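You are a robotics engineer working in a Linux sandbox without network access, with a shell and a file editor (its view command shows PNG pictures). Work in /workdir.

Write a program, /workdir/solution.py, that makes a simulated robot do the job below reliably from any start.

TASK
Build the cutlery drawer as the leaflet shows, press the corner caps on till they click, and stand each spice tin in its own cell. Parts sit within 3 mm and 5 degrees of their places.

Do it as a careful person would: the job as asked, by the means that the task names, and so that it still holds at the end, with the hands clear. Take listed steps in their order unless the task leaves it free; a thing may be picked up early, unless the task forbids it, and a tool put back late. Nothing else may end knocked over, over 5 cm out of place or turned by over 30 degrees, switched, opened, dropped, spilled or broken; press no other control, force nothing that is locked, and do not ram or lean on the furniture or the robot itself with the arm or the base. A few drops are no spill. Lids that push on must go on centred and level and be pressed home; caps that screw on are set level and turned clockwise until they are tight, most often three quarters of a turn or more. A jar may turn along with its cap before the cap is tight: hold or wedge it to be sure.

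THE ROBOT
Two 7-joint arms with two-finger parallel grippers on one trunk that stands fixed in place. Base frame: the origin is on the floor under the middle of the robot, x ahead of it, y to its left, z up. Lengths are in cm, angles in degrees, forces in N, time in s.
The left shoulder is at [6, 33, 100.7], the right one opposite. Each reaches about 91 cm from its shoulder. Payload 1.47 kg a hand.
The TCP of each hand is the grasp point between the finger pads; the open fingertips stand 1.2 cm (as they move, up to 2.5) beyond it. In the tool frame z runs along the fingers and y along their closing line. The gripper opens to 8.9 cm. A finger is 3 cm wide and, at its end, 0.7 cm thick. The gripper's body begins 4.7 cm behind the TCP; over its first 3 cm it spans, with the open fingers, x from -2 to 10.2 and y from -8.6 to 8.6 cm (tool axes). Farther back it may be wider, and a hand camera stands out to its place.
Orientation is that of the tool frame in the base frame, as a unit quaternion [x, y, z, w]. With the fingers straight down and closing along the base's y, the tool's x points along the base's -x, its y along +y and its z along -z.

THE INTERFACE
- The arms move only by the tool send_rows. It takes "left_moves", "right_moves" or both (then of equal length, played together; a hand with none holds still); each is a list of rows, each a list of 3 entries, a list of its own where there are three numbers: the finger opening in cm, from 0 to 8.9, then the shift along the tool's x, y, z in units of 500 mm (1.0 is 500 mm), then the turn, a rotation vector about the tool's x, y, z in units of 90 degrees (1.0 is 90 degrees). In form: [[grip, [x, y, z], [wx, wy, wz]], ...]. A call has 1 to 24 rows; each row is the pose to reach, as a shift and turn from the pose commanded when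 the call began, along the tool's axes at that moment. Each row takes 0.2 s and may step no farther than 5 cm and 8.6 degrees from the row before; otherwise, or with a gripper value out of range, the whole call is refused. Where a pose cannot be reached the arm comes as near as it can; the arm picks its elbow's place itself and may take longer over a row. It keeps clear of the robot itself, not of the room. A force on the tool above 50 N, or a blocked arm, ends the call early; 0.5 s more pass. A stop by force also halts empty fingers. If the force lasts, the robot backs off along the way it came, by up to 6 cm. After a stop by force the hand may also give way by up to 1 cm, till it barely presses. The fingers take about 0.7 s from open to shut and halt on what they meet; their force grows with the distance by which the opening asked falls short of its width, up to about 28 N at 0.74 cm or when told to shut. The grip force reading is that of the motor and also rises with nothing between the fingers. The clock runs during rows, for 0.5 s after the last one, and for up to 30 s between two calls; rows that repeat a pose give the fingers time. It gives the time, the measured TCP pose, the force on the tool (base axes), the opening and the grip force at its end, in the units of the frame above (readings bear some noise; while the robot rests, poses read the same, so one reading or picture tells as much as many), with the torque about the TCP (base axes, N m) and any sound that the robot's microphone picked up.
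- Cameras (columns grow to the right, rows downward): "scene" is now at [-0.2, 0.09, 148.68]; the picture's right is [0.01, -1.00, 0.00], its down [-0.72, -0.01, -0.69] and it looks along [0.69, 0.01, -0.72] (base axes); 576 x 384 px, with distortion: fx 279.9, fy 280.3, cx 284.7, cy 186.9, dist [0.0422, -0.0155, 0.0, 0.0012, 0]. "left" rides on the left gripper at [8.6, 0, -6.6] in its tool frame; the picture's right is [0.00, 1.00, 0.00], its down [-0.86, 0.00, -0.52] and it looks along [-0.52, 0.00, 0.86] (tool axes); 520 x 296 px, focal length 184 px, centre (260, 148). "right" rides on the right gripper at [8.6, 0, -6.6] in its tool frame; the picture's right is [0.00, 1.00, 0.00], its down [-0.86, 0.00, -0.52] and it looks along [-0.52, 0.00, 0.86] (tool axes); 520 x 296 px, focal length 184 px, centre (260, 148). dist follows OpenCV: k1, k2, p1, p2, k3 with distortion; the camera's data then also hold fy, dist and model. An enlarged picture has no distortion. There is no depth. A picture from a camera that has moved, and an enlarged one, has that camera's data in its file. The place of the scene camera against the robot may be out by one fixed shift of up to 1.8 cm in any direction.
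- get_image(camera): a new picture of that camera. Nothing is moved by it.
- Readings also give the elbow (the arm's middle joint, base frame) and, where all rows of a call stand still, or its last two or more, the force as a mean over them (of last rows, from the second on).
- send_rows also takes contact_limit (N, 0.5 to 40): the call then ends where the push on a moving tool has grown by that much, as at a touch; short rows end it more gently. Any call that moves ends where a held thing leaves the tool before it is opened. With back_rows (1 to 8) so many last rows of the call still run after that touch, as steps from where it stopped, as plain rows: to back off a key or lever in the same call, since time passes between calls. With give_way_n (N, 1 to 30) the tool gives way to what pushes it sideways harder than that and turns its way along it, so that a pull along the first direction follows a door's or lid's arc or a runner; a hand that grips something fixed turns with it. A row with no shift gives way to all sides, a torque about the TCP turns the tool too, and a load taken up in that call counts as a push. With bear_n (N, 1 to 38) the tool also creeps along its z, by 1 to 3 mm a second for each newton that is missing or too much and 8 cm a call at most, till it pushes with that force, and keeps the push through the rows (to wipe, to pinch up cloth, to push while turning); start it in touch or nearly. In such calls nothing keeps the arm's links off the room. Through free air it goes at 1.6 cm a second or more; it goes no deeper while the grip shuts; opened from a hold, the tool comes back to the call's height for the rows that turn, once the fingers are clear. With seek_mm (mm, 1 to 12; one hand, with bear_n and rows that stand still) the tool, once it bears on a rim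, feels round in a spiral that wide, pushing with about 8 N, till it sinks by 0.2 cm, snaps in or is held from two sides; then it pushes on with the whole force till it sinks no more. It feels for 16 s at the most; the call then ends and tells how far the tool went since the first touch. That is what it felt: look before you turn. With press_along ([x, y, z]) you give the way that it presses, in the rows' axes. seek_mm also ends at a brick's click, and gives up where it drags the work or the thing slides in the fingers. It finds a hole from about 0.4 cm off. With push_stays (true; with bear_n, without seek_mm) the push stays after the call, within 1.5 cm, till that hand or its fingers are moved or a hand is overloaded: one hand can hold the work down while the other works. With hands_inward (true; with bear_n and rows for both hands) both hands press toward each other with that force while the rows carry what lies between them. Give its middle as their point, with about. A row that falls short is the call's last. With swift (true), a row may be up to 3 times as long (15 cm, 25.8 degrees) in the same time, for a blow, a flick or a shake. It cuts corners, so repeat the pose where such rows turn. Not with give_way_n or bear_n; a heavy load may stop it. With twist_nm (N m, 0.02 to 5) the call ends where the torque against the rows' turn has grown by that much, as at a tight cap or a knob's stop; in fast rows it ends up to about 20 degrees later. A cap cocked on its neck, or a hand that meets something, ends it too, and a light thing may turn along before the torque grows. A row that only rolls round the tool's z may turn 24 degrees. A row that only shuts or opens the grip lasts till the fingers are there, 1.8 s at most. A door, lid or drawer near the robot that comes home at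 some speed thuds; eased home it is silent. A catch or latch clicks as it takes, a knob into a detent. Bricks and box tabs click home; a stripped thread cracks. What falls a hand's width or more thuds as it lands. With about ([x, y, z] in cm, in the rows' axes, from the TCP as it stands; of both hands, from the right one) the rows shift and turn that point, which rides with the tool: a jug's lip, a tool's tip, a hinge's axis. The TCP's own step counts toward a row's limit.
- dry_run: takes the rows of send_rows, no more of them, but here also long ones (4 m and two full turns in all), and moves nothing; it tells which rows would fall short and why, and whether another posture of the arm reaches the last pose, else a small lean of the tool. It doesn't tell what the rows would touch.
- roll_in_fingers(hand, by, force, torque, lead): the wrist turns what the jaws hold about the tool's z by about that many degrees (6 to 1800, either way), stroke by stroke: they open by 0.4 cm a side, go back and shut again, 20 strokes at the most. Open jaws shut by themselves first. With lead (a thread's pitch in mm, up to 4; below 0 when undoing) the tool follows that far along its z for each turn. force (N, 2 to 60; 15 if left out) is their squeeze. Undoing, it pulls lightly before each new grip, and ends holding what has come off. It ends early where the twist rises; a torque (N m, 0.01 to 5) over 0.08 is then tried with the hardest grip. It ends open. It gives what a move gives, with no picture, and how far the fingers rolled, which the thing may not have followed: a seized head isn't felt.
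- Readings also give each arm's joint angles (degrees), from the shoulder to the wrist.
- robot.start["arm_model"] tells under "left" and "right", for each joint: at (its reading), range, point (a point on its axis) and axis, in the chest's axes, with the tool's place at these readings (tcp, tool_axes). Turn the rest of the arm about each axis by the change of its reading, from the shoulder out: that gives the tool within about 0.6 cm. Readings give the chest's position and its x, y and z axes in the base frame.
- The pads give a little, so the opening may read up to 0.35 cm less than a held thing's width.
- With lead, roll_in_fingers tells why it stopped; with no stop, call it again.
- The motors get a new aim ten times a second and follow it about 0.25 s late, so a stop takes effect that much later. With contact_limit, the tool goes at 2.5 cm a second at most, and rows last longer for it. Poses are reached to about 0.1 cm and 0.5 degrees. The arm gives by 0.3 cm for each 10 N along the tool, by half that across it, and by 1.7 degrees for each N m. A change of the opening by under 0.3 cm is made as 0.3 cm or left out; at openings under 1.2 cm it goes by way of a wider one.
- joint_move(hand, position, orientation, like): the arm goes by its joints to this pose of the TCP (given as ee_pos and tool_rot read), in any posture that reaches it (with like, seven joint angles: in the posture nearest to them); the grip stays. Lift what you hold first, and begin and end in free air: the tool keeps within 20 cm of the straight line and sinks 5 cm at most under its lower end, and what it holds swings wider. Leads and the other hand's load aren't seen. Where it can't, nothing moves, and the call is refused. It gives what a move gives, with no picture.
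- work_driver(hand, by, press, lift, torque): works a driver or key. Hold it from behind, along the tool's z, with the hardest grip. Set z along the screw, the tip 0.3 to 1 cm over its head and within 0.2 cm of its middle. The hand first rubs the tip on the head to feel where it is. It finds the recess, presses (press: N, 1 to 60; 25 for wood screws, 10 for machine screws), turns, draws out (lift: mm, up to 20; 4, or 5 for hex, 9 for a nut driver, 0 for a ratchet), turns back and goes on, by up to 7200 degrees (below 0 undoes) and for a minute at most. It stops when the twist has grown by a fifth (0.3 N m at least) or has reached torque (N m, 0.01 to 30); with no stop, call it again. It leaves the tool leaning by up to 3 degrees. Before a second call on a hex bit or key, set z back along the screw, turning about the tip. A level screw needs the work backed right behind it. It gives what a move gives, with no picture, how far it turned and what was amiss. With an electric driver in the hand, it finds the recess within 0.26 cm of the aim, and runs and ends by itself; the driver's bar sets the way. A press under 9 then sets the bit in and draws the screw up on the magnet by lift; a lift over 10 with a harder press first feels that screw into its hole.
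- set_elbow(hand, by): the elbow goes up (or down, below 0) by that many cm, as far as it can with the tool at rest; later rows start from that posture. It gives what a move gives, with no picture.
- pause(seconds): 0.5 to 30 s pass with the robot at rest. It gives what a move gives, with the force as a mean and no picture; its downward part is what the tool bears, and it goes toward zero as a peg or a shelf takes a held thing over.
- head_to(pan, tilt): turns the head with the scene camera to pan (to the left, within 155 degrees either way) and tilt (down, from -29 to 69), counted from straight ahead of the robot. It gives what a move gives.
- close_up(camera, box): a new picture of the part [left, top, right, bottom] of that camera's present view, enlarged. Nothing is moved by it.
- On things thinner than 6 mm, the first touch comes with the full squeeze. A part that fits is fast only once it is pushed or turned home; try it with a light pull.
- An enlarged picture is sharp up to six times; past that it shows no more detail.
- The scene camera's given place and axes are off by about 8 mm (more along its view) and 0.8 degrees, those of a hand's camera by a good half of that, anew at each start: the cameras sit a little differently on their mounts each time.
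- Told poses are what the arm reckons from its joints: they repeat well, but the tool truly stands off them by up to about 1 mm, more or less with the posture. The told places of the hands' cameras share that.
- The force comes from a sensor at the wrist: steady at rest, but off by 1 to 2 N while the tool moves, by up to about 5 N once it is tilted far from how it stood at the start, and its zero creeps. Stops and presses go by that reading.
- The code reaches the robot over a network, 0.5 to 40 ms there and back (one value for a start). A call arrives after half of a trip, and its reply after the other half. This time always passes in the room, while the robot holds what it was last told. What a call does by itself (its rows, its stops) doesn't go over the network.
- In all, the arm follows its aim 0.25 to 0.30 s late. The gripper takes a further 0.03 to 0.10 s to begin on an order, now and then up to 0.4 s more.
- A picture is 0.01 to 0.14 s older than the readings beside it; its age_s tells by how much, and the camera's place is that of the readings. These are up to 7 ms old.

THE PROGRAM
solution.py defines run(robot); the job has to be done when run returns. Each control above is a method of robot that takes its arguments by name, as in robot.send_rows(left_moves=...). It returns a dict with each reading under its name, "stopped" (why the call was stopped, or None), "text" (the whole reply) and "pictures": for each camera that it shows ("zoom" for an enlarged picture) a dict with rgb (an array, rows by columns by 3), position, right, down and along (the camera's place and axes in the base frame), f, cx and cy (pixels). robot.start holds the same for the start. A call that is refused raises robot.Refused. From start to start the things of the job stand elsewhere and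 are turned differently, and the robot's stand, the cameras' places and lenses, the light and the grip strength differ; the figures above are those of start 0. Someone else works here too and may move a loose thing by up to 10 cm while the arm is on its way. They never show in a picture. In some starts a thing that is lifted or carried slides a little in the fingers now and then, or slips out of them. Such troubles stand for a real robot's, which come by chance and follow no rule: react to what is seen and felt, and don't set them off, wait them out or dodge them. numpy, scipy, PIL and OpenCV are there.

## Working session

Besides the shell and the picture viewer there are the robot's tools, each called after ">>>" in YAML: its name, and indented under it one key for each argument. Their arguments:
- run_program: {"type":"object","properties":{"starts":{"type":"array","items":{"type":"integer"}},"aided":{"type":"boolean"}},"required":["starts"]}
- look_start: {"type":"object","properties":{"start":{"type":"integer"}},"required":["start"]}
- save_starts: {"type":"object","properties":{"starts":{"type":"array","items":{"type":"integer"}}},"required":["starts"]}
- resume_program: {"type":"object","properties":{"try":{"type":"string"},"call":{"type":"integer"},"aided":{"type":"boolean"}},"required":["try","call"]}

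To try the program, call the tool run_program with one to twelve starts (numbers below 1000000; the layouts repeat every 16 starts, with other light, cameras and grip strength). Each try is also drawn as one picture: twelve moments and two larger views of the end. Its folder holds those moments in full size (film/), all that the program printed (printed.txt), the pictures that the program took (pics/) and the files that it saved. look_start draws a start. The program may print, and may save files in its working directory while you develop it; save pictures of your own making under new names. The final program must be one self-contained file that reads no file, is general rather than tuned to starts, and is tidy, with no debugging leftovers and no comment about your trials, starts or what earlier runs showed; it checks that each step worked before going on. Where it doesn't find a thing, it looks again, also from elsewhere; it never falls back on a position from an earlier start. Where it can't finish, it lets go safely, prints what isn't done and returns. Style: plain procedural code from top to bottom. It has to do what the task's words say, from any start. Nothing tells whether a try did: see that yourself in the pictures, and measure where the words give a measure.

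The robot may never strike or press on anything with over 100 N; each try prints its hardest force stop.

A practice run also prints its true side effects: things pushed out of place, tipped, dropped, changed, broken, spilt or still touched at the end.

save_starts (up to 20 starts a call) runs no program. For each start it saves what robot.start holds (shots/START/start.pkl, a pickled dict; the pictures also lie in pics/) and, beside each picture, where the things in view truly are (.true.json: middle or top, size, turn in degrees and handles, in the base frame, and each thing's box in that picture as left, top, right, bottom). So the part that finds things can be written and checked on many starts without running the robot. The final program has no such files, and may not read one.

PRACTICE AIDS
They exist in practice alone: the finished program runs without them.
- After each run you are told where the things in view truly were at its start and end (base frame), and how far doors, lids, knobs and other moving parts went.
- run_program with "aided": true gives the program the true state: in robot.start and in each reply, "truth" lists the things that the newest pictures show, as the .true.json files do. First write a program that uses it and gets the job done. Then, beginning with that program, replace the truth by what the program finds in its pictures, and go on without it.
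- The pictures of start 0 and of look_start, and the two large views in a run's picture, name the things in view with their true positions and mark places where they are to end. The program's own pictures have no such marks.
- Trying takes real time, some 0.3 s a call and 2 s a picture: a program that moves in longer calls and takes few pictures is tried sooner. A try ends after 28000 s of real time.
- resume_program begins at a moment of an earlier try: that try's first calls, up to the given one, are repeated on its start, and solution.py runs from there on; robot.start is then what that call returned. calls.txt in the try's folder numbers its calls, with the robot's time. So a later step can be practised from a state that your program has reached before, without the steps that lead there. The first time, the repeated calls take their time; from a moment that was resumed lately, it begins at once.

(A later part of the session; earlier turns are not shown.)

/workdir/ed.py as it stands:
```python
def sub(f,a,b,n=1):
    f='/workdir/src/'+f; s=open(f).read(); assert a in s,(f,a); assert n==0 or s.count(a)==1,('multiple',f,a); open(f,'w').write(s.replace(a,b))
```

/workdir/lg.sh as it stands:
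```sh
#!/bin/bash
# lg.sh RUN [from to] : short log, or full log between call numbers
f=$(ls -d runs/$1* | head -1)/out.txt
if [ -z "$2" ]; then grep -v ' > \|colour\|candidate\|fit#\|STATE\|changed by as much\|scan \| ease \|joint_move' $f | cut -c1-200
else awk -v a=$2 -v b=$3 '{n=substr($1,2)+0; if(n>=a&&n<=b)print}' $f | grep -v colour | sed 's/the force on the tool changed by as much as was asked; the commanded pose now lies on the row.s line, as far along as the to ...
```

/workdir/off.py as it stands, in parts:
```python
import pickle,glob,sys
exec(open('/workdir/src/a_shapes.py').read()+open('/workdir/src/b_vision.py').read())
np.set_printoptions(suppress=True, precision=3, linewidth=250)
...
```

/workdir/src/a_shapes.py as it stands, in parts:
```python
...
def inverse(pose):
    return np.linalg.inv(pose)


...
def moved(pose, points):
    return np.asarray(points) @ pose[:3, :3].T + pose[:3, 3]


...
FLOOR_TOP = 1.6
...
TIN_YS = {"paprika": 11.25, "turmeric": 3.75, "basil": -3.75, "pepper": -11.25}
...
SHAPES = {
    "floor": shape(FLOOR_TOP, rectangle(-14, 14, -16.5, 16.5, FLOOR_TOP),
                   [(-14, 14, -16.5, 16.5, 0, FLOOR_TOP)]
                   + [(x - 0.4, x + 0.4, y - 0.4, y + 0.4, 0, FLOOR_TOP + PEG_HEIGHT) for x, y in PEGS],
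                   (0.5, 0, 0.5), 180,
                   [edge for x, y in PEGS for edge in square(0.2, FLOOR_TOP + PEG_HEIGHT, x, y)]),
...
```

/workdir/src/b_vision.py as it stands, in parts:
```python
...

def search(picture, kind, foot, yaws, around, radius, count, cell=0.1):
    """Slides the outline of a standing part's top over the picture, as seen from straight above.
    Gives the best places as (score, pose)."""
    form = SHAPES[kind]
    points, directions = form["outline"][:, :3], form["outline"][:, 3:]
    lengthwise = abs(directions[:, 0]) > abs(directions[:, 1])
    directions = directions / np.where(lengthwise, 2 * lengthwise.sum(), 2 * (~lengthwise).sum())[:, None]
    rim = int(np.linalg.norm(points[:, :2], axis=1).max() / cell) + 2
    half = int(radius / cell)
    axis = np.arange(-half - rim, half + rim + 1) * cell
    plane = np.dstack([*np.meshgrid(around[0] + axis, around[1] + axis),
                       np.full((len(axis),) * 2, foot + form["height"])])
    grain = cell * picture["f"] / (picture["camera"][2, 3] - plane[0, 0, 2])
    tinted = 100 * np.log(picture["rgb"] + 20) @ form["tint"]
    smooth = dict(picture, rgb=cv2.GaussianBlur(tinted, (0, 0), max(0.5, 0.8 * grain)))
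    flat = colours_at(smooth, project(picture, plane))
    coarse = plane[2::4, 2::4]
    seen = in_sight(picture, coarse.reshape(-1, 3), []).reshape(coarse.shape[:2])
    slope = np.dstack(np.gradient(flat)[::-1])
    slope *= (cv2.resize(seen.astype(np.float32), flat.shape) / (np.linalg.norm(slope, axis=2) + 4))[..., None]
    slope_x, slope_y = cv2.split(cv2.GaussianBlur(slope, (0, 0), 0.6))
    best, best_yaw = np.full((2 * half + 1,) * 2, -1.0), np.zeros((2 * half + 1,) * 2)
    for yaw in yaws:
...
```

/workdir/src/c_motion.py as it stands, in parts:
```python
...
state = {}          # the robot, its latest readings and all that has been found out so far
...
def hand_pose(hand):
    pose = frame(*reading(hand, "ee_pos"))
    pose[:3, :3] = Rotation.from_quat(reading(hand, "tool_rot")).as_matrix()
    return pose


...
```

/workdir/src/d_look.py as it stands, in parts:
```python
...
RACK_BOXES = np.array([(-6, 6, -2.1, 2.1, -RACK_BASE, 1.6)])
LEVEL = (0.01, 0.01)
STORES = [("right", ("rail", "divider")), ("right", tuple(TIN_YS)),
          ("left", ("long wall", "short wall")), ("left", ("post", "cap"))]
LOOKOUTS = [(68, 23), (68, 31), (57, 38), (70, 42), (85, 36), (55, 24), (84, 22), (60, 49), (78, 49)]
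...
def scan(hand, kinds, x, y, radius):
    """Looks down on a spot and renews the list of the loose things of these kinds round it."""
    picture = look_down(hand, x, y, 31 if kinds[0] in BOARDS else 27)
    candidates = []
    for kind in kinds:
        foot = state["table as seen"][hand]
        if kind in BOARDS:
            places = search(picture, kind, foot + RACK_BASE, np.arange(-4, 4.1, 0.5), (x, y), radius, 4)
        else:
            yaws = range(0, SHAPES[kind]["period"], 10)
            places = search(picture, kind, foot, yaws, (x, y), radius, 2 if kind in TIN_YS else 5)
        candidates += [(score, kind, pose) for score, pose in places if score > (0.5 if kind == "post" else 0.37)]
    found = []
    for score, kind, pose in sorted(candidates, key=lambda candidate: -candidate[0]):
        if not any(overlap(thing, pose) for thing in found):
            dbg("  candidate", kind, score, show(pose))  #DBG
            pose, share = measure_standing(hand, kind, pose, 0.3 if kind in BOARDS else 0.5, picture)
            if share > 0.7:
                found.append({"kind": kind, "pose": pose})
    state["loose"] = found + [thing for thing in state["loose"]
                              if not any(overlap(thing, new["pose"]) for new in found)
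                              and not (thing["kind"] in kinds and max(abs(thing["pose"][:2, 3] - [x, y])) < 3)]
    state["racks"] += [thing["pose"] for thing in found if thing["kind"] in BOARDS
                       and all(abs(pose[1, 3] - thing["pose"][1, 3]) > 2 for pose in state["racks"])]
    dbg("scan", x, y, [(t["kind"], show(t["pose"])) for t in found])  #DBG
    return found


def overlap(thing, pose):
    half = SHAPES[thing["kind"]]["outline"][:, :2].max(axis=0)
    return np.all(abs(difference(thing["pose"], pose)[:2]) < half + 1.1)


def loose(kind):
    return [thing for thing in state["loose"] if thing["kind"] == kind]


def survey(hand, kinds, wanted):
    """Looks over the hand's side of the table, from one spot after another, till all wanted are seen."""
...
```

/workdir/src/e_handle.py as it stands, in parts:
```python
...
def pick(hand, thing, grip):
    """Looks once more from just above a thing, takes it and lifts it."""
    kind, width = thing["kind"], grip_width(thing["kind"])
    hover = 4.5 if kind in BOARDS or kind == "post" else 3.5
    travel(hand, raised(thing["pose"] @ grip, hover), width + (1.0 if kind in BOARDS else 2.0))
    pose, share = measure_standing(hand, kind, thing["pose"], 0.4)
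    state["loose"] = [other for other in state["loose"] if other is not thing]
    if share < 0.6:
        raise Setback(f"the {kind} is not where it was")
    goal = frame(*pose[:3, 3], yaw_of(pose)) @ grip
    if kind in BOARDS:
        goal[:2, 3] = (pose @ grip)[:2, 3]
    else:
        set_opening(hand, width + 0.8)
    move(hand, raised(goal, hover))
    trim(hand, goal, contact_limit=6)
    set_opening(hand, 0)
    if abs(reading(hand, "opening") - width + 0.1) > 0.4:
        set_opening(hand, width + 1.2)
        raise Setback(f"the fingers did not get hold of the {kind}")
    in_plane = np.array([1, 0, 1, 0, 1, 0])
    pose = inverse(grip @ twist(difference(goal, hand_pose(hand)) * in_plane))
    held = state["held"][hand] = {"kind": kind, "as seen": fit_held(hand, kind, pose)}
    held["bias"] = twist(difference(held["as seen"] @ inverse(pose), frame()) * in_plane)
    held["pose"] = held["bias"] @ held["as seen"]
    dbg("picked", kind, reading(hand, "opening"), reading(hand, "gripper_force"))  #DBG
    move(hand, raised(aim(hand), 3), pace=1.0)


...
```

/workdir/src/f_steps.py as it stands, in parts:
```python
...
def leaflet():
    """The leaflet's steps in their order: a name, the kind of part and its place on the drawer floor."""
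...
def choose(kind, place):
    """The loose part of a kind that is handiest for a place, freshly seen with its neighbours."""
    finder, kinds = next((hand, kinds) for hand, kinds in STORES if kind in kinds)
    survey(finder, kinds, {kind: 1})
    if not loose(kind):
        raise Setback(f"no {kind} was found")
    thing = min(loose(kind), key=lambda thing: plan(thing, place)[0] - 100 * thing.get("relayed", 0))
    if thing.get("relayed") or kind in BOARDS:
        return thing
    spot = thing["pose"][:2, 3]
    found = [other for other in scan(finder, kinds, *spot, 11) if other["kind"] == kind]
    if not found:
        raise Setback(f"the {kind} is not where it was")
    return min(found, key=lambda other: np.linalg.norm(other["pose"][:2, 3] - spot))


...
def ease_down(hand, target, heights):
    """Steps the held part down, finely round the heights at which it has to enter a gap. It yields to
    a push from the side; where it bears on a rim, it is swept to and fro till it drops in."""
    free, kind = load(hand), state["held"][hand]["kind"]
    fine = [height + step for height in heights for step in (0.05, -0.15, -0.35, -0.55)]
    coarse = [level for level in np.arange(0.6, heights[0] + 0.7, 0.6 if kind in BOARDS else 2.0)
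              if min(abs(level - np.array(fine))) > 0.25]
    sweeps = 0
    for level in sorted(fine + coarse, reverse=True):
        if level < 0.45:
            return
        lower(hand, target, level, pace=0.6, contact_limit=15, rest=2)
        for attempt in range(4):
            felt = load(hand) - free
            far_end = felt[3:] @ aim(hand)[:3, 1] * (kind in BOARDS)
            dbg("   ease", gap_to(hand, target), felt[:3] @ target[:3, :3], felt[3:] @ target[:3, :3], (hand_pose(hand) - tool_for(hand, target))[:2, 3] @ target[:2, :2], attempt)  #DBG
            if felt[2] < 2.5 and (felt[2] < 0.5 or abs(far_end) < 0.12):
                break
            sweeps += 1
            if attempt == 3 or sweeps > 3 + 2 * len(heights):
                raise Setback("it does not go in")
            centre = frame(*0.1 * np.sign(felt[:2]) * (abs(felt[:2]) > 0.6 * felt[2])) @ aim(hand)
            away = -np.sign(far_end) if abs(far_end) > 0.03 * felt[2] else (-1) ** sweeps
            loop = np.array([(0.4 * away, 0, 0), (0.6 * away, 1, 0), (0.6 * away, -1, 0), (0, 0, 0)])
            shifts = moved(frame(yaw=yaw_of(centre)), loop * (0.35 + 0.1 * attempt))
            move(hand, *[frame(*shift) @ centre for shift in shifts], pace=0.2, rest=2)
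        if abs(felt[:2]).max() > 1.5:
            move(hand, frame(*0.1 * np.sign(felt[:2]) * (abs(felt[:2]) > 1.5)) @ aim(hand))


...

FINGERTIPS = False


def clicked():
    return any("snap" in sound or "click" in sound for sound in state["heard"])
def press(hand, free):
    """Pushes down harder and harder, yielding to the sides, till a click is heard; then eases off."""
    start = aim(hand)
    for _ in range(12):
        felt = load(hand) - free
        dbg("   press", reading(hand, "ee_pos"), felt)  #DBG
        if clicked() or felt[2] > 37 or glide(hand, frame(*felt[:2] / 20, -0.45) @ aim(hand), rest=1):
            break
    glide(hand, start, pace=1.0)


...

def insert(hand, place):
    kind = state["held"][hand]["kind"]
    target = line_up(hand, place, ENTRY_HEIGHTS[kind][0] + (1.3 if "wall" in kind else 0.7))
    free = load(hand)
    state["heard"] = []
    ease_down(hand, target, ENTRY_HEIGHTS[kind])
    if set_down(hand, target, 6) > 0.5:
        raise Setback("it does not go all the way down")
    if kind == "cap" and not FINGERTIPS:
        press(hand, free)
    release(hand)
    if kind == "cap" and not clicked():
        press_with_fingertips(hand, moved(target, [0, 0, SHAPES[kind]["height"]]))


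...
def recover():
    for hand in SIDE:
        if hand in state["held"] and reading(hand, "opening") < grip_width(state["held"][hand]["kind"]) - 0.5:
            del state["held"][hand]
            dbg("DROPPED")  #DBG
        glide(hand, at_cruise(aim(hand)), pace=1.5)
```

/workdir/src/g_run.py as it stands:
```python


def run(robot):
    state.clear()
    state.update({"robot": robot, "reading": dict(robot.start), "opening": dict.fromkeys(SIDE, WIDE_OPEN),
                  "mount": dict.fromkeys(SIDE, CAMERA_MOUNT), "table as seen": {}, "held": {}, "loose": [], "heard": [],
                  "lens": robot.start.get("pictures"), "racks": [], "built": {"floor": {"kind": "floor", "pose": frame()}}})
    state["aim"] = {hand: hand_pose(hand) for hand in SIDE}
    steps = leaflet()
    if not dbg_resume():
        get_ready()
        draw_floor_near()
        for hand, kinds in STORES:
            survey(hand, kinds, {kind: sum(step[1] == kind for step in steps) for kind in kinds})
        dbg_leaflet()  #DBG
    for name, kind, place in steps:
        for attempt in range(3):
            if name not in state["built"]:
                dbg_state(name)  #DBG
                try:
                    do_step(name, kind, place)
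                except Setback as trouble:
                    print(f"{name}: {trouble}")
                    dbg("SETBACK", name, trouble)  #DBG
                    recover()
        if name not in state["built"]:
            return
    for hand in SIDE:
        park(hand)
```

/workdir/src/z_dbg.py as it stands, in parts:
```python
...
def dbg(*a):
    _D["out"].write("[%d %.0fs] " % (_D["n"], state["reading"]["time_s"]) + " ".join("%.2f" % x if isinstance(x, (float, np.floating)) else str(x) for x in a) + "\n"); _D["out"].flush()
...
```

```bash
cd /workdir
python3 - <<'E'
from ed import sub
sub('f_steps.py','''FINGERTIPS = False


''','')
sub('f_steps.py',' and not FINGERTIPS','')
sub('f_steps.py','''    for _ in range(12):
        felt''','''    for _ in range(15):
        felt''')
# scanning on the drawer floor as well
sub('d_look.py','''            places = search(picture, kind, foot, yaws, (x, y), radius, 2 if kind in TIN_YS else 5)
''','''            places = search(picture, kind, foot, yaws, (x, y), radius, 2 if kind in TIN_YS else 5)
            places = [place for place in places if not over_drawer(place[1][:3, 3], 0)]
            if over_drawer([x, y, foot], radius):
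                inside = search(picture, kind, foot + FLOOR_TOP, yaws, (x, y), radius, 6, tint=ON_FLOOR)
                places += [place for place in inside if over_drawer(place[1][:3, 3], -2.5)]
''')
sub('d_look.py','''def overlap(thing''','''def over_drawer(point, margin):
    return np.all(abs(moved(inverse(state["drawer"]), point)[:2]) < SHAPES["floor"]["boxes"][0, [1, 3]] + margin)


def overlap(thing''')
sub('d_look.py','''LEVEL = (0.01, 0.01)
''','''LEVEL = (0.01, 0.01)
ON_FLOOR = np.float32([-0.3, -0.3, -0.4])
''')
sub('b_vision.py','count, cell=0.1):','count, cell=0.1, tint=None):')
sub('b_vision.py','@ form["tint"]\n','@ (form["tint"] if tint is None else tint)\n')
sub('f_steps.py','''    survey(finder, kinds, {kind: 1})
''','''    while state["hints"]:
        x, y = state["hints"].pop()
        if len(loose(kind)) < sum(step[1] == kind and step[0] not in state["built"] for step in leaflet()):
            for thing in scan(finder, kinds, x, y, 13):
                thing["relayed"] = over_drawer(thing["pose"][:3, 3], 0)
    survey(finder, kinds, {kind: 1})
''')
sub('g_run.py','"heard": [],','"heard": [], "hints": [],')
sub('e_handle.py','''    state["loose"] = [other for other in state["loose"] if other is not thing]
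''','''    state["loose"] = [other for other in state["loose"] if other is not thing]
    state["hints"] = [thing["pose"][:2, 3]]
''')
sub('f_steps.py','''            dbg("DROPPED")  #DBG
''','''            state["hints"] += [state["drawer"][:2, 3], hand_pose(hand)[:2, 3]]
            dbg("DROPPED")  #DBG
''')
sub('f_steps.py','''    insert(hand, place)
''','''    insert(hand, place)
    state["hints"] = []
''')
sub('g_run.py','range(3)','range(4)')
E
./build.sh
```

```text
1185 solution.py
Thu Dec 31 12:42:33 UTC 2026
```

>>> run_program:
  starts: [0,1,2,4]

```text
start 0: the program ran to its end; ended at 1046 s after 845 calls; force stops 0; side effects: cutlery rail is still touched; picture: runs/019_start0/film.png
truly, at the start (base frame, cm): drawer floor middle [68.7, -1.2, 76.5], turned -91.0 degrees; corner post middle [59.1, 36.0, 77.4], turned -67.0 degrees; corner post middle [63.7, 38.9, 77.4], turned -88.0 degrees; corner post middle [70.5, 38.6, 77.4], turned -84.0 degrees; corner post middle [90.9, 38.1, 77.4], turned -55.0 degrees; long drawer wall middle [69.5, 20.2, 77.4], turned 0.0 degrees; short drawer wall middle [69.5, 28.2, 77.4], turned 0.0 degrees; long drawer wall middle [69.5, 24.2, 77.4], turned 0.0 degrees; short drawer wall middle [69.5, 32.2, 77.4], turned 0.0 degrees; oak cross rail middle [69.5, -22.2, 77.4], turned 0.0 degrees; oak divider middle [69.5, -26.2, 77.4], turned 0.0 degrees; oak divider middle [69.5, -30.2, 77.4], turned 0.0 degrees; oak divider middle [69.5, -34.2, 77.4], turned 0.0 degrees; paprika tin middle [74.3, -44.8, 78.0], turned -82.0 degrees; turmeric tin middle [63.7, -47.9, 78.0], turned -92.0 degrees; basil tin middle [82.8, -45.6, 78.0], turned -87.0 degrees
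truly, at the end (base frame, cm): drawer floor middle [64.7, -1.4, 76.5], turned -81.0 degrees; corner post middle [54.6, -18.1, 79.0], turned 9.0 degrees; corner post middle [50.0, 11.6, 79.0], turned -81.0 degrees; corner post middle [79.4, -14.3, 79.0], turned 99.0 degrees; corner post middle [74.8, 15.4, 79.0], turned -173.0 degrees; long drawer wall middle [77.1, 0.5, 78.6], turned -81.0 degrees; short drawer wall middle [67.0, -16.3, 78.6], turned 9.0 degrees; long drawer wall middle [52.3, -3.2, 78.6], turned -81.0 degrees; short drawer wall middle [62.4, 13.5, 78.6], turned 9.0 degrees; oak cross rail middle [71.4, -0.4, 87.9], turned 99.0 degrees; oak divider middle [69.5, -26.2, 77.4], turned 0.0 degrees; oak divider middle [69.5, -30.2, 77.4], turned 0.0 degrees; oak divider middle [69.5, -34.2, 77.4], turned 0.0 degrees; paprika tin middle [74.3, -44.8, 78.0], turned -82.0 degrees; turmeric tin middle [63.7, -47.9, 78.0], turned -92.0 degrees; basil tin middle [82.8, -45.6, 78.0], turned -87.0 degrees
back left post: the left arm was stopped: stopped in row 3 (left hand): the force on the tool changed by as much as was asked; the commanded pose now lies on the row's line, as far along as the tool got
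back left post: the left arm was stopped: stopped in row 3 (left hand): the force on the tool changed by as much as was asked; the commanded pose now lies on the row's line, as far along as the tool got
back left post: the left arm was stopped: stopped in row 3 (left hand): the force on the tool changed by as much as was asked; the commanded pose now lies on the row's line, as far along as the tool got
front wall: it does not go all the way down
front wall: it does not go all the way down
right wall: the short wall is not where it was
right wall: it does not go all the way down
cross rail: it does not go in
cross rail: it does not go in
cross rail: it does not go all the way down
cross rail: it does not go all the way down

start 1: the program ran to its end; ended at 1095 s after 882 calls; force stops 0; side effects: none; picture: runs/019_start1/film.png
truly, at the start (base frame, cm): drawer floor middle [69.3, -1.0, 76.5], turned -80.0 degrees; corner post middle [52.4, 39.1, 77.4], turned -96.0 degrees; corner post middle [53.0, 32.1, 77.4], turned -124.0 degrees; corner post middle [63.3, 37.8, 77.4], turned -122.0 degrees; corner post middle [69.6, 38.6, 77.4], turned -68.0 degrees; long drawer wall middle [69.5, 20.2, 77.4], turned 0.0 degrees; short drawer wall middle [69.5, 28.2, 77.4], turned 0.0 degrees; long drawer wall middle [69.5, 24.2, 77.4], turned 0.0 degrees; short drawer wall middle [70.1, 32.2, 77.4], turned -1.0 degrees; oak cross rail middle [69.5, -22.2, 77.4], turned 0.0 degrees; oak divider middle [69.5, -26.2, 77.4], turned 0.0 degrees; oak divider middle [69.5, -30.2, 77.4], turned 0.0 degrees; oak divider middle [69.7, -34.2, 77.4], turned -1.0 degrees; paprika tin middle [74.5, -46.9, 78.0], turned -68.0 degrees; turmeric tin middle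 [57.6, -41.7, 78.0], turned -65.0 degrees; basil tin middle [87.1, -31.1, 78.0], turned -79.0 degrees
truly, at the end (base frame, cm): drawer floor middle [64.9, -0.9, 76.5], turned -81.0 degrees; corner post middle [74.9, 15.9, 79.0], turned -170.0 degrees; corner post middle [50.1, 11.9, 79.0], turned -81.0 degrees; corner post middle [79.6, -13.8, 79.0], turned 93.0 degrees; corner post middle [54.9, -17.8, 79.0], turned 9.0 degrees; long drawer wall middle [77.3, 1.1, 78.6], turned -81.0 degrees; short drawer wall middle [67.3, -15.7, 78.6], turned 9.0 degrees; long drawer wall middle [52.5, -2.8, 78.6], turned -81.0 degrees; short drawer wall middle [62.6, 13.9, 78.6], turned 9.0 degrees; oak cross rail middle [71.7, 0.2, 78.6], turned 99.0 degrees; oak divider middle [63.8, 6.5, 78.6], turned 9.0 degrees; oak divider middle [66.2, -8.3, 78.6], turned 9.0 degrees; oak divider middle [65.0, -0.9, 78.6], turned 9.0 degrees; paprika tin middle [72.6, 11.7, 79.6], turned -32.0 degrees; turmeric tin middle [73.9, 4.3, 79.6], turned -81.0 degrees; basil tin middle [75.1, -3.1, 79.6], turned -41.0 degrees

start 2: the program ran to its end; ended at 558 s after 453 calls; force stops 0; side effects: cutlery short0 is still touched; picture: runs/019_start2/film.png
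truly, at the start (base frame, cm): drawer floor middle [68.3, -1.5, 76.5], turned -90.0 degrees; corner post middle [54.9, 36.2, 77.4], turned -82.0 degrees; corner post middle [61.9, 36.8, 77.4], turned -87.0 degrees; corner post middle [74.8, 37.2, 77.4], turned -84.0 degrees; corner post middle [80.3, 36.8, 77.4], turned -111.0 degrees; long drawer wall middle [69.5, 20.2, 77.4], turned 0.0 degrees; short drawer wall middle [69.5, 28.2, 77.4], turned 0.0 degrees; long drawer wall middle [69.5, 24.2, 77.4], turned 0.0 degrees; short drawer wall middle [69.5, 32.2, 77.4], turned 0.0 degrees; oak cross rail middle [69.5, -22.2, 77.4], turned 0.0 degrees; oak divider middle [69.5, -26.2, 77.4], turned 0.0 degrees; oak divider middle [69.5, -30.2, 77.4], turned 0.0 degrees; oak divider middle [69.5, -34.2, 77.4], turned 0.0 degrees; paprika tin middle [75.2, -41.3, 78.0], turned -94.0 degrees; turmeric tin middle [56.5, -44.5, 78.0], turned -106.0 degrees; basil tin middle [88.3, -36.1, 78.0], turned -73.0 degrees
truly, at the end (base frame, cm): drawer floor middle [64.4, -1.2, 76.5], turned -81.0 degrees; corner post middle [54.4, -17.9, 79.0], turned 5.0 degrees; corner post middle [49.7, 11.7, 79.0], turned -81.0 degrees; corner post middle [74.4, 15.5, 79.0], turned -173.0 degrees; corner post middle [79.1, -14.1, 79.0], turned 99.0 degrees; long drawer wall middle [76.8, 0.7, 78.6], turned -81.0 degrees; short drawer wall middle [61.1, 13.5, 86.4], turned 10.0 degrees; long drawer wall middle [52.1, -3.1, 78.6], turned -81.0 degrees; short drawer wall middle [66.8, -16.1, 78.6], turned 9.0 degrees; oak cross rail middle [69.5, -22.2, 77.4], turned 0.0 degrees; oak divider middle [69.5, -26.2, 77.4], turned 0.0 degrees; oak divider middle [69.5, -30.2, 77.4], turned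 0.0 degrees; oak divider middle [69.5, -34.2, 77.4], turned 0.0 degrees; paprika tin middle [75.2, -41.3, 78.0], turned -94.0 degrees; turmeric tin middle [56.5, -44.5, 78.0], turned -106.0 degrees; basil tin middle [88.3, -36.1, 78.0], turned -73.0 degrees
left wall: it does not go in
left wall: the drawer is not where it was
left wall: it does not go in
left wall: it does not go in

start 4: the program ran to its end; ended at 1083 s after 874 calls; force stops 0; side effects: none; picture: runs/019_start4/film.png
truly, at the start (base frame, cm): drawer floor middle [66.4, -0.8, 76.5], turned -84.0 degrees; corner post middle [53.7, 30.9, 77.4], turned -54.0 degrees; corner post middle [54.0, 36.7, 77.4], turned -86.0 degrees; corner post middle [72.3, 37.5, 77.4], turned -93.0 degrees; corner post middle [92.4, 29.8, 77.4], turned -123.0 degrees; long drawer wall middle [69.5, 20.2, 77.4], turned 0.0 degrees; short drawer wall middle [69.5, 28.2, 77.4], turned 0.0 degrees; long drawer wall middle [69.5, 24.2, 77.4], turned 0.0 degrees; short drawer wall middle [69.5, 32.2, 77.4], turned 0.0 degrees; oak cross rail middle [69.5, -22.2, 77.4], turned 0.0 degrees; oak divider middle [69.5, -26.2, 77.4], turned 0.0 degrees; oak divider middle [69.5, -30.2, 77.4], turned 0.0 degrees; oak divider middle [69.5, -34.2, 77.4], turned 0.0 degrees; paprika tin middle [74.3, -41.2, 78.0], turned -88.0 degrees; turmeric tin middle [58.4, -41.7, 78.0], turned -107.0 degrees; basil tin middle [90.7, -39.8, 78.0], turned -99.0 degrees
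truly, at the end (base frame, cm): drawer floor middle [64.6, -0.8, 76.5], turned -81.0 degrees; corner post middle [54.6, -17.6, 79.0], turned 9.0 degrees; corner post middle [49.8, 12.1, 79.0], turned -81.0 degrees; corner post middle [79.3, -13.7, 79.0], turned 96.0 degrees; corner post middle [74.6, 16.0, 79.0], turned -171.0 degrees; long drawer wall middle [77.0, 1.3, 78.6], turned -81.0 degrees; short drawer wall middle [67.0, -15.6, 78.6], turned 9.0 degrees; long drawer wall middle [52.2, -2.7, 78.6], turned -81.0 degrees; short drawer wall middle [62.3, 14.1, 78.6], turned 9.0 degrees; oak cross rail middle [71.4, 0.3, 78.6], turned 99.0 degrees; oak divider middle [65.9, -8.1, 78.6], turned 9.0 degrees; oak divider middle [64.7, -0.7, 78.6], turned 9.0 degrees; oak divider middle [63.5, 6.7, 78.6], turned 9.0 degrees; paprika tin middle [72.4, 11.9, 79.6], turned -53.0 degrees; turmeric tin middle [73.6, 4.5, 79.6], turned -127.0 degrees; basil tin middle [74.8, -3.2, 79.6], turned -61.0 degrees
```

```bash
cd /workdir; for d in runs/019*; do echo == $d; cat $d/printed.txt; ls -l --time-style=full-iso $d/fit001.jpg $d/out.txt | awk '{print $7}'; tail -1 $d/out.txt | cut -c1-100; done
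```

```text
== runs/019_start0
back left post: the left arm was stopped: stopped in row 3 (left hand): the force on the tool changed by as much as was asked; the commanded pose now lies on the row's line, as far along as the tool got
back left post: the left arm was stopped: stopped in row 3 (left hand): the force on the tool changed by as much as was asked; the commanded pose now lies on the row's line, as far along as the tool got
back left post: the left arm was stopped: stopped in row 3 (left hand): the force on the tool changed by as much as was asked; the commanded pose now lies on the row's line, as far along as the tool got
front wall: it does not go all the way down
front wall: it does not go all the way down
right wall: the short wall is not where it was
right wall: it does not go all the way down
cross rail: it does not go in
cross rail: it does not go in
cross rail: it does not go all the way down
cross rail: it does not go all the way down
12:43:27.334237785
13:04:22.971571724
[845 1046s]       > right 8 [71.47 -1.   91.57] [98.44 35.78  0.26] e [-0.13  0.    0.07] [-0.25  0.
== runs/019_start1
12:43:28.581740891
13:03:40.148970478
[882 1095s]       > right 11 [ 59.81 -46.05  99.  ] [ 0.1  15.06  0.1 ] e [-0.19 -0.05  0.  ] [0.1  
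== runs/019_start2
left wall: it does not go in
left wall: the drawer is not where it was
left wall: it does not go in
left wall: it does not go in
12:43:28.426028640
12:54:49.657330216
[453 558s]       > right 1 [ 60.21 -46.    98.98] [ 0.22 14.95  0.09] e [ 0.21  0.   -0.02] [ 0.22 -
== runs/019_start4
12:43:31.756143402
13:04:09.084971536
[874 1083s]       > right 11 [ 59.77 -46.    98.97] [ 0.  15.4  0. ] e [-0.23  0.   -0.03] [0.  0.4 
```

```bash
cd /workdir
./lg.sh 019_start1 | grep -v 'press\|lined' | cut -c1-150
```

```text
[6 15s] floor 0.81 (69.72 -1.17 74.06 y9.6) 1.00
[16 30s] calibrate left [-0.24  0.5   0.16  0.02  0.06  0.06 69.24 -0.99 73.93  9.52] 0.08 5
[27 49s] calibrate right [-0.28  0.03  0.5   0.14  0.41  0.43 69.24 -0.99 74.03  9.42] 0.05 5
[114 117s] plan post (63.19 37.82 73.92 y-32.3) 6.52 left -0.00 [57.73 20.   -0.  ] [-81.16  20.    -0.  ] False
[121 128s] picked post 2.6 28.1
[125 137s] hold shift 0.99
[129 143s] set_down -0.08 [-0.1  0.1  0.6]
[131 146s] plan post (63.82 -1.13 75.63 y-171.2) 0.39 right 0.42 [ 8.84 25.    0.  ] [ 8.84 25.    0.  ] True
[139 161s] picked post 2.6 28.1
[142 166s] hold shift 0.72
[154 179s] set_down -0.02 [-0.7 -0.5  4.8]
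[158 184s] confirm back right post [-0.04 -0.08 -0.01 -0.   -0.01 -0.54] 1.00
[165 190s] plan post (69.52 38.53 73.94 y22.1) 0.53 left 0.00 [-67.91  25.    -0.  ] [ 8.86 25.    0.  ] True
[173 202s] picked post 2.6 27.7
[178 211s] hold shift 0.68
[188 223s] set_down -0.03 [ 0.4 -0.3  1.1]
[192 227s] confirm front right post [-0.02 -0.   -0.01 -0.03 -0.03 -0.25] 1.00
[197 232s] plan post (52.96 32.14 73.92 y-34.0) 1.43 right -0.00 [55.98 40.    0.  ] [98.91 40.    0.  ] True
[208 248s] picked post 2.6 27.3
[211 254s] hold shift 1.63
[225 271s] set_down -0.09 [ 0.5 -0.1  0.4]
[229 275s] confirm front left post [-0.04  0.01 -0.12 -0.04  0.    0.08] 1.00
[234 282s] plan post (52.24 39.11 73.93 y-6.2) 1.67 left -0.00 [83.84 20.    0.  ] [ 8.91 20.   -0.  ] True
[241 292s] picked post 2.6 27.7
[244 299s] hold shift 0.72
[257 313s] set_down -0.02 [ 0.2 -0.1  1. ]
[261 317s] confirm back left post [-0.02  0.04  0.02 -0.01  0.01  0.15] 1.00
[261 317s] plan long wall (69.42 20.23 74.33 y-0.1) 7.97 left -0.59 [-0.28 36.    0.35] [-81.09  36.    -0.  ] True
[271 327s] picked long wall 0.8 27.5
[275 335s] hold shift 0.96
[296 360s] set_down -0.07 [-0.3  0.2  0.3]
[302 364s] confirm back wall [ 0.07  0.13 -0.04 -0.01  0.04 -0.17] 1.00
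[302 364s] plan long wall (69.39 24.21 74.33 y-0.1) 2.88 left -0.59 [-0.15 36.    0.1 ] [-80.88  36.    -0.  ] True
[312 376s] picked long wall 0.8 27.7
[316 383s] hold shift 7.08
[337 407s] set_down -0.01 [-0.1  0.4  0.1]
[343 412s] confirm front wall [ 0.03  0.11 -0.01 -0.01  0.02 -0.04] 1.00
[343 412s] plan short wall (69.38 28.21 74.33 y-0.1) 5.86 left -0.59 [-0.09 36.    0.05] [ 8.95 36.    0.  ] True
[354 424s] picked short wall 0.8 28.1
[357 430s] hold shift 1.02
[379 456s] set_down -0.04 [-0.1 -0.3  2.2]
[385 461s] confirm right wall [-0.08 -0.   -0.02  0.    0.01  0.12] 0.99
[385 461s] plan short wall (70.01 32.18 74.33 y-0.5) 0.36 left -0.59 [-0.59 36.    0.15] [ 8.88 36.    0.  ] True
[395 472s] picked short wall 0.8 28.2
[398 477s] hold shift 1.78
[420 504s] set_down 0.02 [ 0.2 -0.4  0.3]
[426 509s] confirm left wall [-0.03 -0.02 -0.01  0.    0.01  0.1 ] 0.99
[432 517s] plan cap (70.28 48.90 73.93 y5.2) 17.19 left -0.34 [ 5.22 20.   -0.  ] [-81.05  20.    -0.  ] False
[440 527s] picked cap 2.81 27.7
[444 535s] hold shift 0.32
[448 541s] set_down 0.05 [0.4 0.1 0.6]
[450 544s] plan cap (63.87 -1.12 75.51 y-81.0) 6.59 right -0.00 [ 8.95 25.    0.  ] [ 8.95 25.    0.  ] True
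[460 562s] picked cap 2.81 28.1
[463 567s] hold shift 0.35
[470 576s] set_down 0.06 [0.7 0.2 0.9]
[476 581s]    ! send_rows ['heard: snap']
[481 587s] confirm back right cap [-0.04 -0.06  0.07 -0.   -0.   -0.16] 1.00
[485 593s] plan cap (61.05 45.75 73.93 y81.3) 1.80 left -0.34 [81.27 20.    0.  ] [-81.14  20.    -0.  ] True
[493 604s] picked cap 2.81 28.6
[497 615s] hold shift 0.14
[507 625s] set_down 0.19 [-0.2 -0.2  0.7]
[511 629s]    ! send_rows ['heard: snap']
[516 635s] confirm front right cap [-0.05 -0.    0.1  -0.   -0.   -0.11] 1.00
[520 640s] plan cap (80.40 41.68 73.93 y65.1) 3.60 left 0.00 [-24.89  25.    -0.  ] [-80.94  25.    -0.  ] True
[528 649s] picked cap 2.81 28.4
[531 655s] hold shift 0.36
[540 664s] set_down 0.15 [ 0.1 -0.1  0.5]
[543 667s]    ! send_rows ['heard: snap']
[548 672s] confirm front left cap [-0.02  0.    0.11 -0.    0.   -0.02] 1.00
[551 676s] plan cap (85.69 31.98 73.93 y9.0) 3.77 left -0.64 [ 9.04 40.   -0.  ] [ 8.98 40.    0.  ] True
[559 686s] picked cap 2.81 28.3
[562 691s] hold shift 4.04
[572 702s] set_down 0.13 [ 0.3 -0.7  0.9]
[576 706s]    ! send_rows ['heard: snap']
[581 712s] confirm back left cap [-0.04 -0.03  0.1   0.    0.   -0.39] 1.00
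[581 712s] plan rail (69.52 -22.19 74.42 y-0.2) 7.28 right -0.59 [-0.09 36.   -0.12] [98.89 36.   -0.  ] True
[592 728s] picked rail 0.8 27.8
[596 736s] hold shift 1.82
[617 761s] set_down -0.01 [ 0.7 -0.2  0.6]
[623 765s] confirm cross rail [ 0.17 -0.06 -0.08  0.01  0.07 -0.1 ] 0.94
[623 765s] plan divider (69.36 -26.19 74.43 y-0.2) 6.08 right 1.61 [-0.11 36.   -0.2 ] [ 8.91 36.    0.  ] True
[633 780s] picked divider 0.8 28.0
[636 785s] hold shift 0.27
[661 822s] set_down 0.01 [0.5 0.  1.5]
[667 826s] confirm left divider [ 0.01  0.05 -0.   -0.    0.   -0.18] 1.00
[667 826s] plan divider (69.54 -34.17 74.43 y-0.8) 6.15 right 1.61 [-0.83 36.    0.05] [ 8.84 36.   -0.  ] True
[676 837s] picked divider 0.8 27.9
[679 842s] hold shift 1.97
[702 872s] set_down -0.00 [ 1.2 -0.1  0.6]
[708 876s] confirm middle divider [-0.01  0.04 -0.01 -0.    0.   -0.13] 1.00
[708 876s] plan divider (69.52 -30.14 74.43 y-0.2) 3.30 right 1.61 [-0.37 36.    0.34] [ 8.82 36.   -0.  ] True
[718 887s] picked divider 0.8 27.7
[721 891s] hold shift 0.32
[744 918s] set_down -0.00 [0.2 0.4 1. ]
[750 922s] confirm right divider [-0.04  0.01 -0.01 -0.    0.   -0.18] 1.00
[756 927s] plan paprika (74.47 -46.79 74.01 y2.1) 3.30 right -0.77 [ 2.11 50.    0.  ] [38.79 50.    0.  ] True
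[763 936s] picked paprika 4.36 27.8
[766 943s] hold shift 0.37
[779 959s] set_down -0.01 [0.3 0.4 1.3]
[783 964s] confirm paprika tin [-0.04  0.04 -0.08 -0.   -0.   -0.4 ] 1.00
[787 968s] plan turmeric (57.54 -41.60 74.01 y-5.5) 4.31 right -0.38 [54.51 50.    0.  ] [38.88 50.   -0.  ] True
[794 979s] picked turmeric 4.32 28.0
[797 984s] hold shift 0.58
[812 1003s] set_down -0.04 [0.5 0.2 0.4]
[816 1007s] confirm turmeric tin [ 0.03  0.01 -0.07 -0.    0.    0.18] 1.00
[819 1011s] plan basil (87.10 -31.04 74.02 y2.4) 3.30 right -0.77 [ 2.4 50.   0. ] [38.72 50.    0.  ] True
[827 1020s] picked basil 4.32 27.4
[830 1025s] hold shift 0.80
[844 1044s] set_down 0.02 [0.7 0.7 0.5]
[848 1048s] confirm basil tin [ 0.02 -0.04 -0.09  0.    0.   -0.03] 0.00
[851 1052s] plan pepper (67.51 -45.37 74.02 y1.2) 3.70 right -0.35 [-58.84  45.    -0.  ] [-21.19  45.    -0.  ] True
[859 1064s] picked pepper 4.32 27.7
[862 1069s] hold shift 0.41
[876 1087s] set_down 0.02 [0.3 0.6 0.4]
[880 1091s] confirm pepper tin [ 0.06  0.01 -0.03 -0.    0.   -0.22] 1.00
```

```bash
cd /workdir && ./lg.sh 019_start2 | grep -v 'press' | cut -c1-150
```

```text
[6 15s] floor 0.79 (67.97 -1.26 73.80 y0.1) 1.00
[16 30s] calibrate left [ 0.14 -0.19 -0.26  0.16  0.18 -0.7  68.28 -1.52 74.03  0.81] 0.07 5
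[29 51s] calibrate right [ 0.22  0.16  0.56 -0.33  0.16 -0.21 68.3  -1.49 73.97  0.35] 0.06 6
[115 114s] plan post (80.31 36.83 74.02 y-20.1) 6.72 left -0.42 [-20.05  25.    -0.  ] [-81.15  25.    -0.  ] False
[123 124s] picked post 2.58 27.6
[126 130s] hold shift 4.11
[129 135s] set_down 0.16 [-0.4  1.2  1.4]
[131 138s] plan post (63.62 -1.60 75.58 y-81.1) 0.49 right 0.42 [98.85 25.    0.  ] [ 8.85 25.    0.  ] True
[140 154s] picked post 2.58 28.0
[143 160s] hold shift 8.36
[147 162s] lined up [ 0.01 -0.05 -0.   -0.12 -0.24  0.25]
[153 172s] set_down -0.01 [ 0.4 -0.5  0.5]
[157 177s] confirm back right post [-0.01 -0.05  0.01 -0.    0.    0.22] 1.00
[164 182s] plan post (54.89 36.17 74.02 y8.1) 3.92 left 0.00 [-81.87  20.     0.  ] [ 8.86 20.    0.  ] True
[173 197s] picked post 2.58 27.8
[177 205s] hold shift 0.88
[181 207s] lined up [ 0.02 -0.03 -0.03 -0.18 -0.08 -0.01]
[187 217s] set_down -0.01 [-0.5 -0.8  2. ]
[191 221s] confirm front right post [-0.03 -0.03  0.02 -0.03 -0.03  0.28] 1.00
[198 227s] plan post (61.86 36.82 74.02 y3.3) 2.24 left -0.09 [ 3.29  5.   -0.  ] [9.32 5.   0.  ] True
[205 236s] picked post 2.58 28.2
[208 241s] hold shift 1.03
[212 244s] lined up [-0.03  0.07 -0.01  0.11  0.1   0.02]
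[219 254s] set_down 0.02 [-0.2 -0.6  1.4]
[223 259s] confirm front left post [ 0.05 -0.09  0.02  0.02 -0.    0.65] 1.00
[228 263s] plan post (74.81 37.17 74.02 y6.8) 3.60 left -0.26 [ 6.81 15.   -0.  ] [-80.65  15.     0.  ] True
[235 272s] picked post 2.58 28.3
[238 279s] hold shift 0.43
[242 281s] lined up [-0.05 -0.01 -0.04 -0.09 -0.03  0.22]
[248 291s] set_down -0.02 [-0.4  0.4  1.5]
[252 295s] confirm back left post [-0.04 -0.    0.03  0.   -0.01  0.89] 1.00
[252 295s] plan long wall (69.45 20.22 74.43 y0.5) 5.26 left -0.59 [ 0.28 36.    0.31] [-80.68  36.    -0.  ] True
[261 306s] picked long wall 0.8 28.0
[265 314s] hold shift 3.81
[269 316s] lined up [ 0.02  0.03  0.05 -0.11  0.1   0.06]
[285 339s] set_down 0.02 [-1.1  0.7  1.8]
[291 343s] confirm back wall [ 0.06  0.07 -0.02 -0.01  0.05 -0.01] 1.00
[291 343s] plan long wall (69.59 24.57 74.43 y2.3 lean0.3) 5.69 left -0.59 [ 2.56 36.   -0.43] [-80.6  36.   -0. ] True
[300 354s] picked long wall 0.87 28.0
[304 361s] hold shift 9.41
[309 365s] lined up [-0.04  0.03  0.02 -0.24  0.21  0.11]
[327 394s] set_down 0.06 [-1.2  0.8  3. ]
[333 398s] confirm front wall [ 0.11  0.02  0.15 -0.   -0.09  0.38] 1.00
[333 398s] plan short wall (69.47 32.21 74.43 y0.4) 5.86 left -0.59 [ 0.6  36.   -0.25] [ 9.34 36.   -0.  ] True
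[343 410s] picked short wall 0.8 28.7
[346 415s] hold shift 2.70
[350 418s] lined up [ 0.02 -0.04  0.06  0.06 -0.   -0.29]
[366 444s] set_down 0.02 [-0.5 -1.5  3.6]
[372 448s] confirm right wall [ 0.1  -0.02  0.05  0.   -0.06  0.18] 1.00
[372 448s] plan short wall (69.49 28.22 74.43 y0.5) 0.41 left -0.59 [ 0.52 36.   -0.05] [ 9.5 36.   0. ] True
[382 459s] picked short wall 0.8 28.5
[385 463s] hold shift 10.48
[391 467s] lined up [ 0.13  0.01  0.12  0.06 -0.11  0.07]
[400 487s] SETBACK left wall it does not go in
[404 491s] hold shift 14.07
[406 491s] SETBACK left wall the drawer is not where it was
[410 494s] hold shift 7.25
[416 498s] lined up [-0.02 -0.04 -0.09  0.09  0.25 -0.27]
[434 531s] SETBACK left wall it does not go in
[438 534s] hold shift 6.45
[442 536s] lined up [ 0.07 -0.04  0.02 -0.06 -0.25  0.02]
[451 556s] SETBACK left wall it does not go in
```

```bash
cd /workdir && ./lg.sh 019_start2 372 404 | cut -c1-200
```

```text
[372 448s] fit#85 short wall (67.11 -16.40 75.67 y9.7) d [ 0.1 -0.02 0.05 0. -0.06 0.18] 0.92 [1. 1.]
[372 448s] confirm right wall [ 0.1 -0.02 0.05 0. -0.06 0.18] 1.00
[372 448s] STATE saved left wall
[372 448s] plan short wall (69.49 28.22 74.43 y0.5) 0.41 left -0.59 [ 0.52 36. -0.05] [ 9.5 36. 0. ] True
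[373 449s] > left 3 [ 66.46 -16.53 91.48] [ 9.24 36.01 0.13] e [ 0.06 -0.03 -0.02] [-0.11 -0.1 0.13] 3.19 [-0.4, -1.7, 2.1] [0.18, 0.14, 0.15] [ 58 58 -26 52 -10 52 62]
[374 453s] > left 18 [68.93 28.17 84.67] [ 0.49 35.89 -0.04] e [ 0.03 -0.03 -0.03] [-0.02 -0.11 0.01] 1.79 [-0.3, -1.5, 2.7] [0.18, 0.2, 0.13] [ 14 26 -10 121 -4 -3 10]
[377 453s] fit#86 short wall (69.44 28.18 74.43 y0.5) d [-0.05 -0.04 -0. 0.25 -0. 0.02] 0.99 [1. 1.]
[378 454s] > left 1 [68.91 28.08 84.68] [ 0.49 35.89 -0.04] e [ 0.01 -0.02 -0.02] [-0.01 -0.11 -0.04] 1.79 [-0.3, -1.6, 2.9] [0.19, 0.2, 0.15] [ 14 26 -10 121 -4 -3 10]
[379 457s] > left 3 [68.9 28.04 80.21] [ 0.49 35.89 -0.04] e [ 0. -0.06 0.01] [-0.01 -0.11 -0.04] 1.79 [-0.4, -1.6, 2.6] [0.2, 0.17, 0.15] [ 14 32 -9 121 -3 -9 11]
[380 458s] > left 2 [68.92 28.12 80.23] [ 0.49 35.89 -0.04] e [ 0.02 -0.08 0.03] [-0.01 -0.11 -0.04] 1.79 [-0.2, -1.6, 2.6] [0.2, 0.2, 0.15] [ 13 32 -9 121 -3 -9 11]
[381 459s] > left 2 [68.92 28.13 80.23] [ 0.59 36. 0.05] e [ 0.02 -0.07 0.03] [0.08 0. 0.05] 0.80 [-0.1, -1.3, 3.0] [0.2, 0.27, 0.13] [ 13 32 -9 121 -3 -9 11]
[382 459s] fit#87 held short wall (69.43 28.15 74.43 y0.6) d [-0.01 0. -0. -0. 0. 0.12] 1.00 []
[382 459s] picked short wall 0.8 28.5
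[383 460s] > left 4 [68.96 28.13 83.18] [ 0.49 35.89 -0.04] e [ 0.06 -0.07 -0.02] [-0.01 -0.11 -0.04] 0.80 [-0.4, -1.9, 1.9] [0.23, 0.19, 0.18] [ 14 28 -10 121 -3 -5 10]
[384 463s] > left 12 [61.54 13.06 91.91] [ 9.24 35.79 0.15] e [ 0.04 -0.04 0.01] [-0.14 -0.21 0.15] 0.80 [-0.7, -1.3, 1.6] [0.12, 0.12, 0.11] [ 60 14 -40 123 -33 18 62]
[385 463s] fit#88 held short wall (62.12 13.22 86.10 y9.6) d [ 0.11 0.04 0. -0. 0. 0.07] 0.50 []
[385 463s] hold shift 10.48
[387 463s] fit#89 drawer (64.76 -1.54 74.01 y9.5) d [ 0.24 0.03 -0.02 0. 0. -0.02] 0.98 []
[388 464s] > left 1 [61.85 13.16 89.63] [ 9.24 35.79 0.15] e [ 0.05 -0.04 0.03] [-0.12 -0.21 0.15] 0.80 [0.3, -2.0, 2.1] [0.18, 0.18, 0.18] [ 59 18 -40 124 -33 14 63]
[389 465s] > left 3 [62.01 13.26 89.07] [ 9.38 35.89 0.1 ] e [0.21 0.06 0.17] [ 0.02 -0.11 0.1 ] 0.80 [3.1, -1.3, 4.4] [0.18, 0.24, 0.15] [ 59 19 -40 124 -33 13 64]
[390 466s] > left 2 [61.99 13.22 89.05] [ 9.38 36.11 0.08] e [0.39 0.12 0.25] [0.03 0.11 0.08] 0.80 [5.0, -0.6, 5.1] [0.21, 0.18, 0.11] [ 60 19 -40 124 -33 13 64]
[391 467s] > left 2 [61.89 13.19 89.03] [ 9.38 36.11 0.08] e [0.39 0.09 0.33] [0.03 0.11 0.08] 0.80 [5.0, -0.5, 5.1] [0.19, 0.15, 0.13] [ 60 19 -40 124 -34 13 65]
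[391 467s] lined up [ 0.13 0.01 0.12 0.06 -0.11 0.07]
[392 469s] > left 5 [61.86 13.22 88.2 ] [ 9.53 36.14 0.03] e [0.36 0.12 0.2 ] [0.17 0.14 0.03] 0.80 [5.3, -0.9, 4.4] [0.16, 0.13, 0.15] [ 60 20 -41 124 -34 11 66]
[392 469s] ease 6.79 [ 0.23 -0.44 -0.7 ] [-0.03 -0.01 0.02] [0.09 0.04] 0
[393 470s] > left 3 [61.86 13.2 87.95] [ 9.52 36.11 0.03] e [0.36 0.1 0.25] [0.16 0.11 0.03] 0.80 [4.8, -1.1, 4.2] [0.2, 0.14, 0.19] [ 60 21 -41 124 -34 11 66]
[393 470s] ease 6.54 [-0.3 -0.56 -0.9 ] [ 0.01 -0.01 0.06] [0.09 0.02] 0
[394 471s] > left 3 [61.89 13.22 87.79] [ 9.58 36.24 -0.12] e [0.39 0.12 0.29] [ 0.22 0.24 -0.12] 0.80 [5.3, -1.1, 4.4] [0.15, 0.12, 0.18] [ 60 21 -41 124 -34 11 66]
[394 471s] ease 6.38 [ 0.2 -0.64 -0.7 ] [-0.04 -0.02 0.05] [0.12 0.03] 0
[395 472s] > left 3 [61.8 13.16 87.55] [ 9.66 36.14 -0.01] e [0.3 0.06 0.25] [ 0.31 0.14 -0.01] 0.80 [4.7, -1.3, 4.1] [0.14, 0.15, 0.21] [ 60 21 -41 124 -34 10 66]
[395 472s] ease 6.14 [-0.43 -0.74 -1. ] [-0.05 0.01 0.08] [ 0.02 -0.01] 0
[396 473s] > left 3 [61.81 13.16 87.51] [ 9.52 36.11 0.03] e [0.31 0.06 0.41] [0.16 0.11 0.03] 0.80 [4.0, -1.3, 6.6] [0.2, 0.2, 0.23] [ 60 21 -41 124 -34 10 66]
[396 473s] ease 6.10 [-1.12 -0.62 1.5 ] [0.02 0.05 0.1 ] [ 0.03 -0.01] 0
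[397 474s] > left 3 [61.81 13.13 87.49] [ 9.53 36.25 0.02] e [0.31 0.03 0.69] [0.17 0.25 0.02] 0.80 [0.7, 0.4, 12.6] [0.23, 0.18, 0.12] [ 60 21 -41 124 -34 10 66]
[397 474s] ease 6.08 [-4.09 1.6 7.5 ] [ 0.04 0.02 -0.01] [ 0.03 -0.04] 0
[398 478s] > left 15 [61.76 13.09 87.48] [ 9.58 36.35 -0.13] e [ 0.26 -0.01 0.68] [ 0.22 0.35 -0.13] 0.80 [0.9, 0.5, 12.0] [0.24, 0.09, 0.16] [ 60 21 -42 124 -34 10 67]
[398 478s] ease 6.07 [-3.88 1.66 6.9 ] [ 0.04 -0.07 0.03] [-0.03 -0.07] 1
[399 482s] > left 19 [61.76 13.1 87.46] [ 9.62 36.23 -0.25] e [0.26 0. 0.66] [ 0.26 0.23 -0.25] 0.80 [0.5, -0.6, 11.0] [0.2, 0.11, 0.2] [ 60 21 -41 124 -34 10 67]
[399 482s] ease 6.05 [-4.46 0.64 5.9 ] [ 0. -0.04 0.07] [-0.03 -0.06] 2
[400 487s] > left 21 [61.5 13.09 87.41] [ 9.4 36.26 0.06] e [ 0.1 -0.01 0.61] [0.04 0.26 0.06] 0.80 [-4.4, -0.1, 12.9] [0.28, 0.17, 0.23] [ 60 21 -41 125 -34 10 67]
[400 487s] ease 6.00 [-9.21 1.94 7.8 ] [0.09 0. 0.1 ] [-0.29 -0.03] 3
[400 487s] SETBACK left wall it does not go in
[401 488s] > left 5 [61.45 13.09 91.48] [ 9.33 35.79 0.24] e [ 0.05 -0.01 -0.02] [-0.03 -0.2 0.24] 0.80 [-0.3, -1.7, 1.6] [0.17, 0.16, 0.14] [ 60 15 -40 124 -34 17 63]
[402 489s] > right 1 [ 60.21 -46. 98.98] [ 0.22 14.95 0.09] e [ 0.21 0. -0.02] [ 0.22 -0.05 0.09] 4.90 [0.1, -0.2, -0.3] [0.02, 0.0, 0.05] [-72 11 61 111 -8 49 -9]
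[402 489s] STATE saved left wall
[403 491s] > left 5 [61.83 13.21 91.81] [ 9.24 35.79 0.15] e [ 0.03 0.01 -0.09] [-0.12 -0.21 0.15] 0.80 [-0.4, -1.9, 1.9] [0.19, 0.18, 0.17] [ 60 15 -40 123 -32 18 62]
[404 491s] fit#90 held short wall (62.46 13.30 86.00 y9.4) d [ 0.15 -0.04 -0. 0. 0. -0.12] 0.31 []
[404 491s] hold shift 14.07
```

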